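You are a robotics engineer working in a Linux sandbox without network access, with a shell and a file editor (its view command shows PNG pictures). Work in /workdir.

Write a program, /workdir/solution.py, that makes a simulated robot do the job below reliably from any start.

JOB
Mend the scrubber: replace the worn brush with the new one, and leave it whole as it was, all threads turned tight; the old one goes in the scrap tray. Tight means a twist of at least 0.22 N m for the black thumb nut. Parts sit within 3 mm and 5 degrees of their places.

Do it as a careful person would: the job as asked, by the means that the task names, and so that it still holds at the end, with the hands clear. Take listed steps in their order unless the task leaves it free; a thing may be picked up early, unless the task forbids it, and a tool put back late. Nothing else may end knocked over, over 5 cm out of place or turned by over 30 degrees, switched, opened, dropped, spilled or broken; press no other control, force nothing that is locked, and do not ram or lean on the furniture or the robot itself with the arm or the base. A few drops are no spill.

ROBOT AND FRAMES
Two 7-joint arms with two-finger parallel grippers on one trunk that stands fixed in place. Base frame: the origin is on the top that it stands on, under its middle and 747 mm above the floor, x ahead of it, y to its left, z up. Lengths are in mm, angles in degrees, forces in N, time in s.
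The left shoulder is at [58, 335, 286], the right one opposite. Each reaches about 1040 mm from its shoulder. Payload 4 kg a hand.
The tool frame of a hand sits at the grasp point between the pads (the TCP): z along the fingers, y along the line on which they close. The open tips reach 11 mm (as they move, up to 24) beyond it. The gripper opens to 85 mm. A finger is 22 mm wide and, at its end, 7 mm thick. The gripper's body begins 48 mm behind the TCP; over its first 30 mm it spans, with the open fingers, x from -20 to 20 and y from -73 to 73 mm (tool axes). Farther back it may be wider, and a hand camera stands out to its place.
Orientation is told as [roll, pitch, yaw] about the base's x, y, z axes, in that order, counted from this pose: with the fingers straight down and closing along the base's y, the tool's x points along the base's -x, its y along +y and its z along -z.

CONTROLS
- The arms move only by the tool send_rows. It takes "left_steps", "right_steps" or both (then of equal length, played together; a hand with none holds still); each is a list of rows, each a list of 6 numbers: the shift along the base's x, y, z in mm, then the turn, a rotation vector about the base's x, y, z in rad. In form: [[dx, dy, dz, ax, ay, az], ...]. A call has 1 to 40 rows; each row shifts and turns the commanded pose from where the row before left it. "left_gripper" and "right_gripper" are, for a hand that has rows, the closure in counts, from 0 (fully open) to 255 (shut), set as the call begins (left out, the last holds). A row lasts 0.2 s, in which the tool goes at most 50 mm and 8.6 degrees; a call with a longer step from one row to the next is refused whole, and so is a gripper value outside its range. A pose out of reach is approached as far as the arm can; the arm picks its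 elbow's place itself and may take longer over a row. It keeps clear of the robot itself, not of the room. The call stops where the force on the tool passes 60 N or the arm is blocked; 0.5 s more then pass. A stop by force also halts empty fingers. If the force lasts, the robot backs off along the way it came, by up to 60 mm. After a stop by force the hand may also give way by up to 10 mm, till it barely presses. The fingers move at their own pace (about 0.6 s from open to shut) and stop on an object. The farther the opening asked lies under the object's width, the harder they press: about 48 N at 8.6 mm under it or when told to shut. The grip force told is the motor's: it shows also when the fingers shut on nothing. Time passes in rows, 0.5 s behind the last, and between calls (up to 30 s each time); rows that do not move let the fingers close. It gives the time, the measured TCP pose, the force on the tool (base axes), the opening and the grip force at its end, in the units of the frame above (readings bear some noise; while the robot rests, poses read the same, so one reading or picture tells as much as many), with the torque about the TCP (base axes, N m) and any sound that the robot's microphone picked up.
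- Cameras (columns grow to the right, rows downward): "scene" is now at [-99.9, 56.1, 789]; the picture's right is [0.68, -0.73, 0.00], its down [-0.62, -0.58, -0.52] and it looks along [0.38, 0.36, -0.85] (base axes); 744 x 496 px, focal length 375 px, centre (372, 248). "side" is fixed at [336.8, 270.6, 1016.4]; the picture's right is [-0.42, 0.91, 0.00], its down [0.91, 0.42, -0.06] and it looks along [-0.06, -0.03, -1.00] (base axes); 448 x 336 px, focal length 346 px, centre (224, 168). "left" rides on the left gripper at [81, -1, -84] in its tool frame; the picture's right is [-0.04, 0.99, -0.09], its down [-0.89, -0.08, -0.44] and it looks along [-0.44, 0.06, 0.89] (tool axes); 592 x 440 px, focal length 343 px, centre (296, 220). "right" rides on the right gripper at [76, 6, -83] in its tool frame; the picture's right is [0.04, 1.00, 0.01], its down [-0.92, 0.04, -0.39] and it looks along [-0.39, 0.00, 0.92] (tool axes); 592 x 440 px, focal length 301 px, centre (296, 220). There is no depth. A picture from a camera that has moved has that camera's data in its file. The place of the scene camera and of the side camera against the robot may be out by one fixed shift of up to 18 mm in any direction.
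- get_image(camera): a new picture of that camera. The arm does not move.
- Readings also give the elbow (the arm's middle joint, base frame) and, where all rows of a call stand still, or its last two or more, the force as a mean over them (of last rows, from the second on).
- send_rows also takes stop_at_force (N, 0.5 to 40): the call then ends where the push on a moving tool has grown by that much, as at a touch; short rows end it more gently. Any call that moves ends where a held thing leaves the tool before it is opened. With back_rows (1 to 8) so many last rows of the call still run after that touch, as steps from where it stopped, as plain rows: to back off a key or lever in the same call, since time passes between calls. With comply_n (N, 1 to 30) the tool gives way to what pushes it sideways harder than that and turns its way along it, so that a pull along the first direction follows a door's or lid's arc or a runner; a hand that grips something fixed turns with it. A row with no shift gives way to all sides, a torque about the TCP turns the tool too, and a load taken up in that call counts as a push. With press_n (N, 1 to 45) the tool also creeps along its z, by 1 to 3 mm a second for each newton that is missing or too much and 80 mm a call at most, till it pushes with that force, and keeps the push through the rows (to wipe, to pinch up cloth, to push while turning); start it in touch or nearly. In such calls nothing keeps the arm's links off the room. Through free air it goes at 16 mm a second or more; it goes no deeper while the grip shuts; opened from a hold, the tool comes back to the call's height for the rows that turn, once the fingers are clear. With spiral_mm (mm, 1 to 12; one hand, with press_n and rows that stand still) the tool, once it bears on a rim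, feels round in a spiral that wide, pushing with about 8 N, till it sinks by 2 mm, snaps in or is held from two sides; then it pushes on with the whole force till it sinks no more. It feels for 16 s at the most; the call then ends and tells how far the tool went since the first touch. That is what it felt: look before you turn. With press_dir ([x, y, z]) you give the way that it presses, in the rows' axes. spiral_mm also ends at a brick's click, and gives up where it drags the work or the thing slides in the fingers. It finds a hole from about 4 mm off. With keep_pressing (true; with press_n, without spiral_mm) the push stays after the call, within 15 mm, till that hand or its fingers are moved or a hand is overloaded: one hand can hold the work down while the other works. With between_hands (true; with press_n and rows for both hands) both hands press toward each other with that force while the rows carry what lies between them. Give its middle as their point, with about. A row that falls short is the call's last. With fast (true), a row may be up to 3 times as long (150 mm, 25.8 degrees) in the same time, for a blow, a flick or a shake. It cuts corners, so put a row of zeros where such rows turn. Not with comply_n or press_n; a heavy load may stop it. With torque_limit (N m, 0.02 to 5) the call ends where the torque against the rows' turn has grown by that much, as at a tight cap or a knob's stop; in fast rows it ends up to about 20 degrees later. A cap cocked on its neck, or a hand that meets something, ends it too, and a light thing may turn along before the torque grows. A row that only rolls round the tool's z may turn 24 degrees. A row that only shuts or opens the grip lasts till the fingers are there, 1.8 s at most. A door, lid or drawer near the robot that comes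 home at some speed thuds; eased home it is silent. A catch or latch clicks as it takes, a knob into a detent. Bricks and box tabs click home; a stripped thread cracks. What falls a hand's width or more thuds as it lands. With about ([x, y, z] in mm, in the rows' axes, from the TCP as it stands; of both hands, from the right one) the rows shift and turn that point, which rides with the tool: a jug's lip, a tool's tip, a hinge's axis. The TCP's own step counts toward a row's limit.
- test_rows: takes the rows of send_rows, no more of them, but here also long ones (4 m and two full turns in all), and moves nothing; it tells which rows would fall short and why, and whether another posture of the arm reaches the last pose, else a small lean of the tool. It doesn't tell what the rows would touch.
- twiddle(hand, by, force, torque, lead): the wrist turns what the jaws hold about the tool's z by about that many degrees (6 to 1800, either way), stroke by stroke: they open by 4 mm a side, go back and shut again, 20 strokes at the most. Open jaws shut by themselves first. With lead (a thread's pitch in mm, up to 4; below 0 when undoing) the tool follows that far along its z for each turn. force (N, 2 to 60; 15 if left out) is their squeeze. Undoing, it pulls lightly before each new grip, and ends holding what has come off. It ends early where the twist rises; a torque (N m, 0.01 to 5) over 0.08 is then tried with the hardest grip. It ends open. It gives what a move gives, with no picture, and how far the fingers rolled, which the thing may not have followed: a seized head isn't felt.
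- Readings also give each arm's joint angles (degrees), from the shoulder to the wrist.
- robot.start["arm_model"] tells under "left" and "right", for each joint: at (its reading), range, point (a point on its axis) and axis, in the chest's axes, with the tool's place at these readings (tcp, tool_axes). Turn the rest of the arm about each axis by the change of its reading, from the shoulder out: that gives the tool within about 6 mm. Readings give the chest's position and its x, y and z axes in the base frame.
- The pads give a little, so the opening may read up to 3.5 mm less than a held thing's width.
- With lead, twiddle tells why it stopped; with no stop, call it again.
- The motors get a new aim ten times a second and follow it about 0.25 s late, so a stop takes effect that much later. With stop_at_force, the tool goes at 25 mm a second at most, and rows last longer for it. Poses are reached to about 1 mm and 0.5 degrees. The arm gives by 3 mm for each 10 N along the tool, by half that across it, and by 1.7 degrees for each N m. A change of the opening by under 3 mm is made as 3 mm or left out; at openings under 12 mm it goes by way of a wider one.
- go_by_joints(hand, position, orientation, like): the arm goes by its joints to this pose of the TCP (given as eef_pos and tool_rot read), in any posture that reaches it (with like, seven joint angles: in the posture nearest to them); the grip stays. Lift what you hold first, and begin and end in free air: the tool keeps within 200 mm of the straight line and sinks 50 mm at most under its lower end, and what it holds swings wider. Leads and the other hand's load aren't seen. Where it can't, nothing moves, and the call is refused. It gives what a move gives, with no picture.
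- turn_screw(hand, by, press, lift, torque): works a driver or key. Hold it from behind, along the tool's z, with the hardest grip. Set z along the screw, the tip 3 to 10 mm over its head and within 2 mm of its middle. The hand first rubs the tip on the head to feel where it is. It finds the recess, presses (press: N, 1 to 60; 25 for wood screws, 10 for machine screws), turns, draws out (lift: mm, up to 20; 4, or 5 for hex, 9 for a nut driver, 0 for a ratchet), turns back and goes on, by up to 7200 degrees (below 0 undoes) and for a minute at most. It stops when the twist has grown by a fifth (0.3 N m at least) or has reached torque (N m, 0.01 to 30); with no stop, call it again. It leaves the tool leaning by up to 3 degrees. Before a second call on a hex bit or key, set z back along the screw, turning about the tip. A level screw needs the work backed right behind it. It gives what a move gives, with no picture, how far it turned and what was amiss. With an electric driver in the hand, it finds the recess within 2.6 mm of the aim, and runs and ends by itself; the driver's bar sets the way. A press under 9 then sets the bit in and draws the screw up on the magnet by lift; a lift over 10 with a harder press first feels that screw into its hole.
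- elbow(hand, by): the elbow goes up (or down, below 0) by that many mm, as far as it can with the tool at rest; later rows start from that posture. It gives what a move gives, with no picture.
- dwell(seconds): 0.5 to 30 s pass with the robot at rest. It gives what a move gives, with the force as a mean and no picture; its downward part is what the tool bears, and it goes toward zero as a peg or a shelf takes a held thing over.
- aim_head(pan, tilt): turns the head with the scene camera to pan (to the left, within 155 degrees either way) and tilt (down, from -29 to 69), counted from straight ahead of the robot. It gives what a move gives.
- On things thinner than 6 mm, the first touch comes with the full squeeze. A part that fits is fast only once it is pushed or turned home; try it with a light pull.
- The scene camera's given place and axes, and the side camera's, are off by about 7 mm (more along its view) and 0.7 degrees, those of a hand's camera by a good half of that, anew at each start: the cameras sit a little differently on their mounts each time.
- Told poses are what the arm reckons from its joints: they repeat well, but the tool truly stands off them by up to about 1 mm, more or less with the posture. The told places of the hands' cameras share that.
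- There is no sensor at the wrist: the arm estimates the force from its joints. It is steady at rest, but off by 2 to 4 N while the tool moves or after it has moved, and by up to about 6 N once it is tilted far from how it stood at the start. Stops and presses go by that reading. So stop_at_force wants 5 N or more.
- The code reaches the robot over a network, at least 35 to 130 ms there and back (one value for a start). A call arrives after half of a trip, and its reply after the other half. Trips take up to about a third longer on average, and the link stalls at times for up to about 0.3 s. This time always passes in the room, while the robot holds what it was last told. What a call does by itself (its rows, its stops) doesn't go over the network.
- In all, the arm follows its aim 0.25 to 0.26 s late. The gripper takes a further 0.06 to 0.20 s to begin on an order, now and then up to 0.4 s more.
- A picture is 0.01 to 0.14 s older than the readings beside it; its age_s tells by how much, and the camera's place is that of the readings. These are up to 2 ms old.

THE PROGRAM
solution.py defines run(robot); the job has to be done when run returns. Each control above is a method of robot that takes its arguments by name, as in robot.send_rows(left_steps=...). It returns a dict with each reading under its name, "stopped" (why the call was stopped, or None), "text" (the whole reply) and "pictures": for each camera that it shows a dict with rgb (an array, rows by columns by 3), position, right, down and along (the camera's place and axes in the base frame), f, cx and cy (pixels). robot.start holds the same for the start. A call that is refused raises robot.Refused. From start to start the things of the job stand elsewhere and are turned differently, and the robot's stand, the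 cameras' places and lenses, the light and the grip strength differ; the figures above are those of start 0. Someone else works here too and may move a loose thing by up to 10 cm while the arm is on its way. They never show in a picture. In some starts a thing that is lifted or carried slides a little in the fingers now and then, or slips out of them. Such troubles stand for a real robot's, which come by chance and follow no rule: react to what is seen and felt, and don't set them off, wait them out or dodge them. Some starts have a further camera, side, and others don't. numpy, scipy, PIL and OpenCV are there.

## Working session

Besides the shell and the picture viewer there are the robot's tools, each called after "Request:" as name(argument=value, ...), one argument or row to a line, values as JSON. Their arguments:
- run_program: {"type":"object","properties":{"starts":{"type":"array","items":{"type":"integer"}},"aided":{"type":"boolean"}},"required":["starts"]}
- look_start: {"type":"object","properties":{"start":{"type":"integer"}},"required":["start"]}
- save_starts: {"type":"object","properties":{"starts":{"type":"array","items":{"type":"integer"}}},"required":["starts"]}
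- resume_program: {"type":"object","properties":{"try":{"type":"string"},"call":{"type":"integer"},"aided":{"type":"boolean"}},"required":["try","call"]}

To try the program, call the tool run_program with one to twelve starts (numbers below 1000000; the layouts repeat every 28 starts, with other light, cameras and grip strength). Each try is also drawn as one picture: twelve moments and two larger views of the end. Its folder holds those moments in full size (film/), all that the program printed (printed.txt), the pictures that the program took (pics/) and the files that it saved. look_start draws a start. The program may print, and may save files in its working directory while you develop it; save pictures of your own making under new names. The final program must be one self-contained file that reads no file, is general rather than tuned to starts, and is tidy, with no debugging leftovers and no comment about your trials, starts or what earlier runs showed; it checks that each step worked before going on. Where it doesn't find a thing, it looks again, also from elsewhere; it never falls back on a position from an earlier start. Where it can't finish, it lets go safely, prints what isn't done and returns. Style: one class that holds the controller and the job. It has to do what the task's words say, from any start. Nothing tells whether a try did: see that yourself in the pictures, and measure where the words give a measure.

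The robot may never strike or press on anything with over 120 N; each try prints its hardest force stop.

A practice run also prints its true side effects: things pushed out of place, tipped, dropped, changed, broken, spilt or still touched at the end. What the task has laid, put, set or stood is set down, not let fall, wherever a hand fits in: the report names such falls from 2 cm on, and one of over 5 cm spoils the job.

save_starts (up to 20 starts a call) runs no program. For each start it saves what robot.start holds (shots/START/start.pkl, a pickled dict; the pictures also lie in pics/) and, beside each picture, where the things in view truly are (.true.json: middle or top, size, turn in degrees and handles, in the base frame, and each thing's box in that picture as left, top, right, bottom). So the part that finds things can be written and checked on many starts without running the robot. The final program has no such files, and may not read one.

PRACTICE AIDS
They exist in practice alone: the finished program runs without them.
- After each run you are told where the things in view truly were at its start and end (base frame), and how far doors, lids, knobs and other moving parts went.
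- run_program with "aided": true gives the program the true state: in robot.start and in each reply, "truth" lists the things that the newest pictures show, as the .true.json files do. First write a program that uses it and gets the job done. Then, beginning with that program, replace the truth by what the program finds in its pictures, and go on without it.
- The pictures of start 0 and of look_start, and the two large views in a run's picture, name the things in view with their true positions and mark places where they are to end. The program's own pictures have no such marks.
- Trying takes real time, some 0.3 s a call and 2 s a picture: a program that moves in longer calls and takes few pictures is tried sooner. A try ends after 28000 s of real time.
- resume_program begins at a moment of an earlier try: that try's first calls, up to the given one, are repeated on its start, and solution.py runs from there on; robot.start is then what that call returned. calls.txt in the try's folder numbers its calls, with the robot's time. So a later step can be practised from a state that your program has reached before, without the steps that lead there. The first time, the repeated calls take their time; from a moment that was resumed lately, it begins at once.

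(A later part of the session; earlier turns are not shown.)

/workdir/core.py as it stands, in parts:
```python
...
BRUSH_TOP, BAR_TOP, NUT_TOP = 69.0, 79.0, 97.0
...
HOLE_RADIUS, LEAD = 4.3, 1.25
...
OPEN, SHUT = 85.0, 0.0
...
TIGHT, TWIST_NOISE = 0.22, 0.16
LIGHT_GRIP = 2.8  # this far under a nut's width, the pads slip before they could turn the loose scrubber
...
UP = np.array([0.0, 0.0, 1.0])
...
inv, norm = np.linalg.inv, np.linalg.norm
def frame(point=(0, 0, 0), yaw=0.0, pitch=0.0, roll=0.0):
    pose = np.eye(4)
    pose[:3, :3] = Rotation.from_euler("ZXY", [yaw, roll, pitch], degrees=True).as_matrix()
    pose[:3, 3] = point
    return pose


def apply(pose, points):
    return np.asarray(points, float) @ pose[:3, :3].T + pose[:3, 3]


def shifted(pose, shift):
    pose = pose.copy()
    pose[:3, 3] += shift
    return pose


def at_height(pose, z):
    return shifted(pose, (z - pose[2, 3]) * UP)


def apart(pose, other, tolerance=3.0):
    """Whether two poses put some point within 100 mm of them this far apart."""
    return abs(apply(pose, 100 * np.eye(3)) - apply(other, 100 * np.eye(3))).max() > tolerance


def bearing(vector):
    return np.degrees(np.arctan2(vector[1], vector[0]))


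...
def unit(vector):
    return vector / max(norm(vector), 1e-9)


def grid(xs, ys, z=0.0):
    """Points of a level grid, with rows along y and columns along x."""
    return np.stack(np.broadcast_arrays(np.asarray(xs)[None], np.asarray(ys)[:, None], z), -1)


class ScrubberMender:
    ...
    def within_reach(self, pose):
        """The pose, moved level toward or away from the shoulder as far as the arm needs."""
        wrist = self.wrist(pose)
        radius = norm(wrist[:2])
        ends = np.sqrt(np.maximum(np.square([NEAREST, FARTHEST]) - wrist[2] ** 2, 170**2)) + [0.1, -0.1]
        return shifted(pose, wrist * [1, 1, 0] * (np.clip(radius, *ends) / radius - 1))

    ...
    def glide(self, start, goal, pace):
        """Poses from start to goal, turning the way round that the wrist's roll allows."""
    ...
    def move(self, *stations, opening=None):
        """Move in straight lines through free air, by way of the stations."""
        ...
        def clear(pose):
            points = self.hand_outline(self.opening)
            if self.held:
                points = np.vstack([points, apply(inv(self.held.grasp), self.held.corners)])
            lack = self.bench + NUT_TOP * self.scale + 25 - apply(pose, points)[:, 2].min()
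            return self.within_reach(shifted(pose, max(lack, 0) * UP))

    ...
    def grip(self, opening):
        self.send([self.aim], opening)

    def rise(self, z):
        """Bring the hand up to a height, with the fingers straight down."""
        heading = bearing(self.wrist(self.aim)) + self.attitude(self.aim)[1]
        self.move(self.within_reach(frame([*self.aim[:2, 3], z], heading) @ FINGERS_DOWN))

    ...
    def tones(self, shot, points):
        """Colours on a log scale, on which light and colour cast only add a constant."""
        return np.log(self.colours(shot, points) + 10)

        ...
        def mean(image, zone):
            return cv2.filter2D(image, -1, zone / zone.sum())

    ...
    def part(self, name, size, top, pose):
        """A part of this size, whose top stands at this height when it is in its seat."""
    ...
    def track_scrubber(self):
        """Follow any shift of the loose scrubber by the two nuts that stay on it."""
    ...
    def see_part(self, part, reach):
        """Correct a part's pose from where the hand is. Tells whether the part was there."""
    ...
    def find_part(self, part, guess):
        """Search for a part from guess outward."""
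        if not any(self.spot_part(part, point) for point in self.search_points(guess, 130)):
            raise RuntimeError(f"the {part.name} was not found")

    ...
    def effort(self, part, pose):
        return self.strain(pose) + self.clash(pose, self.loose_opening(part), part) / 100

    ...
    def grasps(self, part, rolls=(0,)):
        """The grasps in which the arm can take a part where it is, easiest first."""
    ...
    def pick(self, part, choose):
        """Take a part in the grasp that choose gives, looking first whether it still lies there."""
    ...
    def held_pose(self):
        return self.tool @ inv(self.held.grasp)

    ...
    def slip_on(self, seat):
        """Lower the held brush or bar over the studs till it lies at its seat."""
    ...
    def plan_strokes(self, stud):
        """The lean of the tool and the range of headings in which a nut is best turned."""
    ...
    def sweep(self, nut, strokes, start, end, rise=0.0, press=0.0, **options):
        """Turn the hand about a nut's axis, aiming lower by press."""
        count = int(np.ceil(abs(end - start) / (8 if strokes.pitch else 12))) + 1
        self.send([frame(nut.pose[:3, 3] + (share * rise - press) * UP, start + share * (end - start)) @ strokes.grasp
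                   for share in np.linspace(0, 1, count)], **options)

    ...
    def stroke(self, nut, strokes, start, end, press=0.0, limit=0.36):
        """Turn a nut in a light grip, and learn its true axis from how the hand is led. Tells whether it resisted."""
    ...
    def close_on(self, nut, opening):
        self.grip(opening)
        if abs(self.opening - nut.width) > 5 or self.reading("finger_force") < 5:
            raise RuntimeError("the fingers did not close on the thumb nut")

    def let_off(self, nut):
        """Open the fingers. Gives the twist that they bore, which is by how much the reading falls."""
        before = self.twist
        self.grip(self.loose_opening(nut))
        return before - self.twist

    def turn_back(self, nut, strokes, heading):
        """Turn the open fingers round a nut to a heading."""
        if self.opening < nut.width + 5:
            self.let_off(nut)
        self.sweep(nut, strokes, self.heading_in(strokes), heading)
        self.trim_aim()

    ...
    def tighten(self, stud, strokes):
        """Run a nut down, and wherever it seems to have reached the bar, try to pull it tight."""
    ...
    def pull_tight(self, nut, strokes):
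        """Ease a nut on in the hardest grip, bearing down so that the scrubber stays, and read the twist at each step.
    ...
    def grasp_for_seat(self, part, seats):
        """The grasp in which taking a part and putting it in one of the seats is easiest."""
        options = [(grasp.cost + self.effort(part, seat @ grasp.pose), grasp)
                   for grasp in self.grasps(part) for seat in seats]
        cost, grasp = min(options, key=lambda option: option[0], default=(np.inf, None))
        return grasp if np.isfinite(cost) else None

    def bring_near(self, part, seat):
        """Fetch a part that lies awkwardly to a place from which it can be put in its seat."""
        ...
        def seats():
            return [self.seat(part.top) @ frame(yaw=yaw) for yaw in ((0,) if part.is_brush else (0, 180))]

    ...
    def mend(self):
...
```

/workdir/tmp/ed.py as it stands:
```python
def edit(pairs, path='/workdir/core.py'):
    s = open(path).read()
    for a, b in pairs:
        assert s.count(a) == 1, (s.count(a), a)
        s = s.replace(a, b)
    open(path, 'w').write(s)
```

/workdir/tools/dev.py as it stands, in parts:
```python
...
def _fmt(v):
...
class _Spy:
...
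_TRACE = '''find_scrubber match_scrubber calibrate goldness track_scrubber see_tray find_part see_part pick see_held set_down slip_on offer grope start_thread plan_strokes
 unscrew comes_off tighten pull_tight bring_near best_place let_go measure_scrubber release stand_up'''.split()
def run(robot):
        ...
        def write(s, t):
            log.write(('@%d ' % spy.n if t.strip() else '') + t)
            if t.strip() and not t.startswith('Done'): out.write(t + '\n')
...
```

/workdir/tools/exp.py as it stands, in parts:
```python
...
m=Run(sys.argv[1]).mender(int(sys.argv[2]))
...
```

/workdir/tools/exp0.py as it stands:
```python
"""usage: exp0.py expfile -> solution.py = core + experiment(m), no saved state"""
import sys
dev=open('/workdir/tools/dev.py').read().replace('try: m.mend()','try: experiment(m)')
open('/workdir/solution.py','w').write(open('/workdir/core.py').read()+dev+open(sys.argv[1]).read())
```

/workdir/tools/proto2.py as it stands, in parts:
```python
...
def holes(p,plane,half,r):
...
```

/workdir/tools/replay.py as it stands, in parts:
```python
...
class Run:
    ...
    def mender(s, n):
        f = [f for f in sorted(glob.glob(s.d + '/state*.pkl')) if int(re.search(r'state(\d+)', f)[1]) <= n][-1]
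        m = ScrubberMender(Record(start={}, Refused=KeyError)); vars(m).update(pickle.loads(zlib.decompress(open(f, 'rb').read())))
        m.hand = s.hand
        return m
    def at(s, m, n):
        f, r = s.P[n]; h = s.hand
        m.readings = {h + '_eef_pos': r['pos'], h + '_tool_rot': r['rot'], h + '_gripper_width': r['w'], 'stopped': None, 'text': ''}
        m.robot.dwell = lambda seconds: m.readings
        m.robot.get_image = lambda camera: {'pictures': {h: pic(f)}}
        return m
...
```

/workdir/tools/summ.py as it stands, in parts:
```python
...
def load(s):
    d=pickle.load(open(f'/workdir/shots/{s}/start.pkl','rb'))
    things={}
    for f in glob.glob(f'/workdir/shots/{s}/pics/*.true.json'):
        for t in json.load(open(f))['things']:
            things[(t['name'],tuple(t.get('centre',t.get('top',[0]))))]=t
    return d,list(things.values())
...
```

```bash
cd /workdir/tmp && grep -H "Mishap" ../runs/01[589]*/log.txt | grep -v "start49" | cut -c9-110; cat > e2.py <<'E'
from ed import edit
edit([
('''        """Run a nut down, and wherever it seems to have reached the bar, try to pull it tight."""
        nut, (end, start) = self.nuts[stud], strokes.ends
        home, resisted = self.seat(NUT_TOP, stud)[2, 3], False
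        for _ in range(int(10 * 360 / (start - end)) + 25):
            near = nut.pose[2, 3] < home + 1.2
            if (resisted or near) and self.pull_tight(nut, strokes):
                return self.move(self.within_reach(shifted(self.aim, 35 * UP)))
            self.turn_back(nut, strokes, start)
            if near:
                resisted = self.stroke(nut, strokes, start, max(end, start - 100), press=0.5, limit=TIGHT)
            else:
                resisted = self.stroke(nut, strokes, start, max(end, start - 100) if resisted else end, press=0.5)
            resisted |= abs(self.let_off(nut)) > TIGHT / 2
            nut.pose = at_height(nut.pose, max(nut.pose[2, 3], home))
        raise RuntimeError("a thumb nut does not get tight")
''','''        """Run a nut down, warily wherever it may have reached the bar, and pull it tight."""
        nut, (end, start) = self.nuts[stud], strokes.ends
        home, resisted = self.seat(NUT_TOP, stud)[2, 3], False
        for _ in range(int(14 * 360 / (start - end))):
            self.turn_back(nut, strokes, start)
            if not resisted and nut.pose[2, 3] > home + 1.5:
                resisted = self.stroke(nut, strokes, start, end, press=0.5) or abs(self.let_off(nut)) > TWIST_NOISE
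            elif self.run_home(nut, strokes) and self.pull_tight(nut, strokes):
                return self.move(self.within_reach(shifted(self.aim, 35 * UP)))
            else:
                nut.pose, resisted = at_height(nut.pose, max(nut.pose[2, 3], home)), False
        raise RuntimeError("a thumb nut does not get tight")

    def run_home(self, nut, strokes):
        """Make one light stroke in short steps. Tells whether the nut stopped; its ribs then push the pads apart."""
        (end, start), unloaded = strokes.ends, np.mean(self.idle_twists)
        self.close_on(nut, nut.width - LIGHT_GRIP)
        for heading in np.arange(start - 11, end, -11):
            opening, nut.pose = self.opening, shifted(nut.pose, -LEAD * 11 / 360 * UP)
            self.sweep(nut, strokes, heading + 11, heading, press=0.5)
            if self.opening > opening + 0.15 or abs(self.twist - unloaded) > TIGHT + TWIST_NOISE / 2:
                return True
        return False
'''),
('''    def stroke(self, nut, strokes, start, end, press=0.0, limit=0.36):''','''    def stroke(self, nut, strokes, start, end, press=0.0):'''),
('''press, torque_limit=limit)''','''press, torque_limit=0.36)'''),
('''        for _ in range(3):
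            grasp = choose()
''','''        confirmed = part.mounted
        for _ in range(3):
            grasp = choose()
'''),
('''            if part.mounted or self.see_part(part, 8):
                break
            self.find_part(part, part.pose[:3, 3])
''','''            if confirmed or self.see_part(part, 8):
                break
            expected = part.pose[:3, 3]
            self.find_part(part, expected)
            confirmed = norm(part.pose[:3, 3] - expected) < 2.5
'''),
('''        """A part's pose from its holes; the streaky side of a brush is that of its bristles."""
        along = points[-1] - points[0]
        pose = frame(np.mean(points, 0), bearing(along), -np.degrees(np.arcsin(unit(along)[2])))
        if not part.is_brush:
            return pose
        zone = grid(np.arange(-55, 55, 0.7), np.arange(17, 25), -8) * self.scale
        return max((pose, pose @ frame(yaw=180)),
                   key=lambda way: np.median(abs(np.diff(self.tones(shot, apply(way, zone)).mean((0, 2))))))
''','''        """A part's pose from its holes. A brush's streaky side is that of its bristles; others lie as they did."""
        along = points[-1] - points[0]
        pose = frame(np.mean(points, 0), bearing(along), -np.degrees(np.arcsin(unit(along)[2])))
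        ways = pose, pose @ frame(yaw=180)
        if not part.is_brush:
            return max(ways, key=lambda way: way[:3, 0] @ part.pose[:3, 0])
        zone = grid(np.arange(-55, 55, 0.7), np.arange(17, 25), -8) * self.scale
        return max(ways, key=lambda way: np.median(abs(np.diff(self.tones(shot, apply(way, zone)).mean((0, 2))))))
'''),
('''    def grasp_for_seat(self, part, seats):
        """The grasp in which taking a part and putting it in one of the seats is easiest."""
        options = [(grasp.cost + self.effort(part, seat @ grasp.pose), grasp)
                   for grasp in self.grasps(part) for seat in seats]
''','''    def grasp_for_seat(self, part):
        """The grasp in which taking a part and putting it in its seat is easiest."""
        seat = self.seat(part.top)
        options = [(grasp.cost + self.effort(part, seat @ grasp.pose), grasp) for grasp in self.grasps(part)]
'''),
('''    def bring_near(self, part, seat):
''','''    def bring_near(self, part):
'''),
('''"pose": seat, "mounted": True}''','''"pose": self.seat(part.top), "mounted": True}'''),
('''        def seats():
            return [self.seat(part.top) @ frame(yaw=yaw) for yaw in ((0,) if part.is_brush else (0, 180))]

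        if self.grasp_for_seat(part, seats()) is None:
            self.bring_near(part, seats()[0])
        self.track_scrubber()
        self.pick(part, lambda: self.grasp_for_seat(part, seats()))
        self.slip_on(min(seats(), key=lambda seat: self.effort(part, seat @ part.grasp)))
''','''        if self.grasp_for_seat(part) is None:
            self.bring_near(part)
        self.track_scrubber()
        self.pick(part, lambda: self.grasp_for_seat(part))
        self.slip_on(self.seat(part.top))
'''),
('''                 ("check that the fourth nut is tight", self.check_nut, 3)]''','''                 ("check that the fourth nut is tight", self.check_nut, 3),
                 ("bring the hand clear", self.rise, 300)]'''),
('''        for _ in range(5):
            try:
                if self.lost:''','''        for _ in range(8):
            try:
                if self.lost:'''),
('''        red, _, blue = np.log(np.median(face, 0) + 10)
''',''),
('''roundness=np.mean(abs(error) < 0.3), warmth=red - blue)''','''roundness=np.mean(abs(error) < 0.3))'''),
])
E
grep -n warmth ../core.py; python3 e2.py
```

```text
015_start32/log.txt:@270 Mishap: the clamp bar slipped out of the fingers.
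015_start32/log.txt:@391 Mishap: the new brush does not sit in the fingers as it should.
015_start35/log.txt:@362 Mishap: the thumb nut does not sit in the fingers as it should.
015_start35/log.txt:@393 Mishap: the thumb nut does not sit in the fingers as it should.
015_start35/log.txt:@420 Mishap: the thumb nut does not sit in the fingers as it should.
015_start35/log.txt:@447 Mishap: the thumb nut does not sit in the fingers as it should.
015_start70/log.txt:@472 Mishap: the thumb nut does not sit in the fingers as it should.
018_start52/log.txt:@311 Mishap: the new brush does not sit in the fingers as it should.
019_start50/log.txt:@366 Mishap: the clamp bar slipped out of the fingers.
019_start51/log.txt:@331 Mishap: the new brush slipped out of the fingers.
019_start51/log.txt:@389 Mishap: the fingers met something at the new brush.
019_start53/log.txt:@286 Mishap: the worn brush slipped out of the fingers.
019_start53/log.txt:@334 Mishap: the worn brush was not found.
019_start53/log.txt:@388 Mishap: the worn brush was not found.
019_start53/log.txt:@442 Mishap: the worn brush was not found.
019_start53/log.txt:@490 Mishap: the worn brush was not found.
019_start57/log.txt:@585 Mishap: the thumb nut does not sit in the fingers as it should.
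428:                      roundness=np.mean(abs(error) < 0.3), warmth=red - blue)
```

```bash
cd /workdir && cat tools/exp.py; cat > tmp/drop.py <<'E'

def sabotage(m, chance=0.55):
    rng = np.random.default_rng(int(abs(m.robot.start['left_eef_pos'][0]) * 10 + m.robot.start['pictures']['scene']['rgb'][9, 9, 0]))
    swing, done, find_lost = m.swing, set(), m.find_lost
    def swing2(goal):
        key = (id(m.held), m.new is not None and (m.new.mounted or m.held is m.new))
        if m.held and key not in done:
            done.add(key)
            if rng.random() < chance:
                poses = m.glide(m.aim, goal, 3)
                d = rng.exponential(55)
                pose = min(poses, key=lambda p: abs(norm((p - m.aim)[:2, 3]) - d))
                m.move(m.within_reach(pose))
                print('DROP %s %.0f aside at %s' % (m.held.name, d, _fmt(inv(m.base) @ m.held_pose())))
                m.robot.send_rows(**{m.hand + '_steps': [[0] * 6], m.hand + '_gripper': int((OPEN - m.held.width - 6) * 3)})
                m.grip(SHUT)
        return swing(goal)
    fails = []
    def find_lost2():
        part = m.lost
        try: find_lost()
        except RuntimeError:
            fails.append(1)
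            if len(fails) > 1: raise KeyError('gave up')
            raise
        fails.clear()
        print('FOUND', _fmt(inv(m.base) @ part.pose), part.mounted)
    m.swing, m.find_lost = swing2, find_lost2
E
cp tmp/drop.py tmp/x1.py; cat >> tmp/x1.py <<'E'
def experiment(m):
    sabotage(m); m.mend()
E
python3 - <<'E'
import re
s=open('/workdir/tools/dev.py').read()
s=s.replace("tighten pull_tight","tighten run_home pull_tight")
s=s.replace("print('FOUND', ","print('FOUND ' + ")
open('/workdir/tools/dev.py','w').write(s)
for f in ('drop','x1'):
    s=open('/workdir/tmp/%s.py'%f).read().replace("print('FOUND', _fmt(inv(m.base) @ part.pose), part.mounted)","print('FOUND %s %s' % (_fmt(inv(m.base) @ part.pose), part.mounted))")
    open('/workdir/tmp/%s.py'%f,'w').write(s)
E
python3 tools/exp0.py tmp/x1.py && python3 -c "import solution"; OMP_NUM_THREADS=1 python3 tools/offline.py 019_start45 | tail -4; cat > tmp/t5.py <<'E'
import sys; sys.path.insert(0,'/workdir/tools')
from replay import *
r=Run('022_start145'); m=r.mender(900); m.robot.start=pickle.load(open('/workdir/shots/5/start.pkl','rb')); h=m.hand
n=[0]
def send_rows(**k):
    p=m.aim.copy()
    for row in k[h+'_steps']: p[:3,3]+=row[:3]; p[:3,:3]=Rotation.from_rotvec(row[3:]).as_matrix()@p[:3,:3]
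    R=dict(m.readings); n[0]+=1
    if h+'_gripper' in k:
        w=85-k[h+'_gripper']/3; R[h+'_gripper_width']=max(w,31); R[h+'_finger_force']=20*(w<31)
    R.update({h+'_eef_pos':p[:3,3],h+'_tool_rot':Rotation.from_matrix(p[:3,:3]*[-1,1,-1]).as_euler('xyz',degrees=True),h+'_ft_torque':[0,0,.35*(n[0]>40 and R[h+'_finger_force']>0)]})
    return R
m.robot.send_rows=send_rows; r.at(m,max(r.P)); m.readings[h+'_finger_force']=0
s=m.plan_strokes(3); m.aim=frame(m.nuts[3].pose[:3,3],np.mean(s.ends))@s.grasp; m.grip(45); m.tighten(3,s); m.rise(300); print('ok',n)
E
python3 tmp/t5.py
```

```text
"""usage: exp.py RUN CALL expfile -> solution.py = core + saved state + experiment(m)"""
import sys,base64; sys.path.insert(0,'/workdir/tools')
from replay import *
m=Run(sys.argv[1]).mender(int(sys.argv[2]))
st={k:v for k,v in vars(m).items() if k not in('robot','readings')}
b=base64.b85encode(zlib.compress(pickle.dumps(st))).decode()
dev=open('/workdir/tools/dev.py').read().replace('try: m.mend()','try:\n        import base64; vars(m).update(_pk.loads(_zl.decompress(base64.b85decode(_STATE)))); experiment(m)')
open('/workdir/solution.py','w').write(open('/workdir/core.py').read()+dev+'\n_STATE=%r\n'%b+open(sys.argv[3]).read())
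Mishap while letting go: the arm did not get there (out of reach).
Mishap while letting go: the arm did not get there (out of reach).
DIVERGED 388: send_rows vs go_by_joints ['hand', 'position', 'orientation', 'like']
15 s
ok [50]
```

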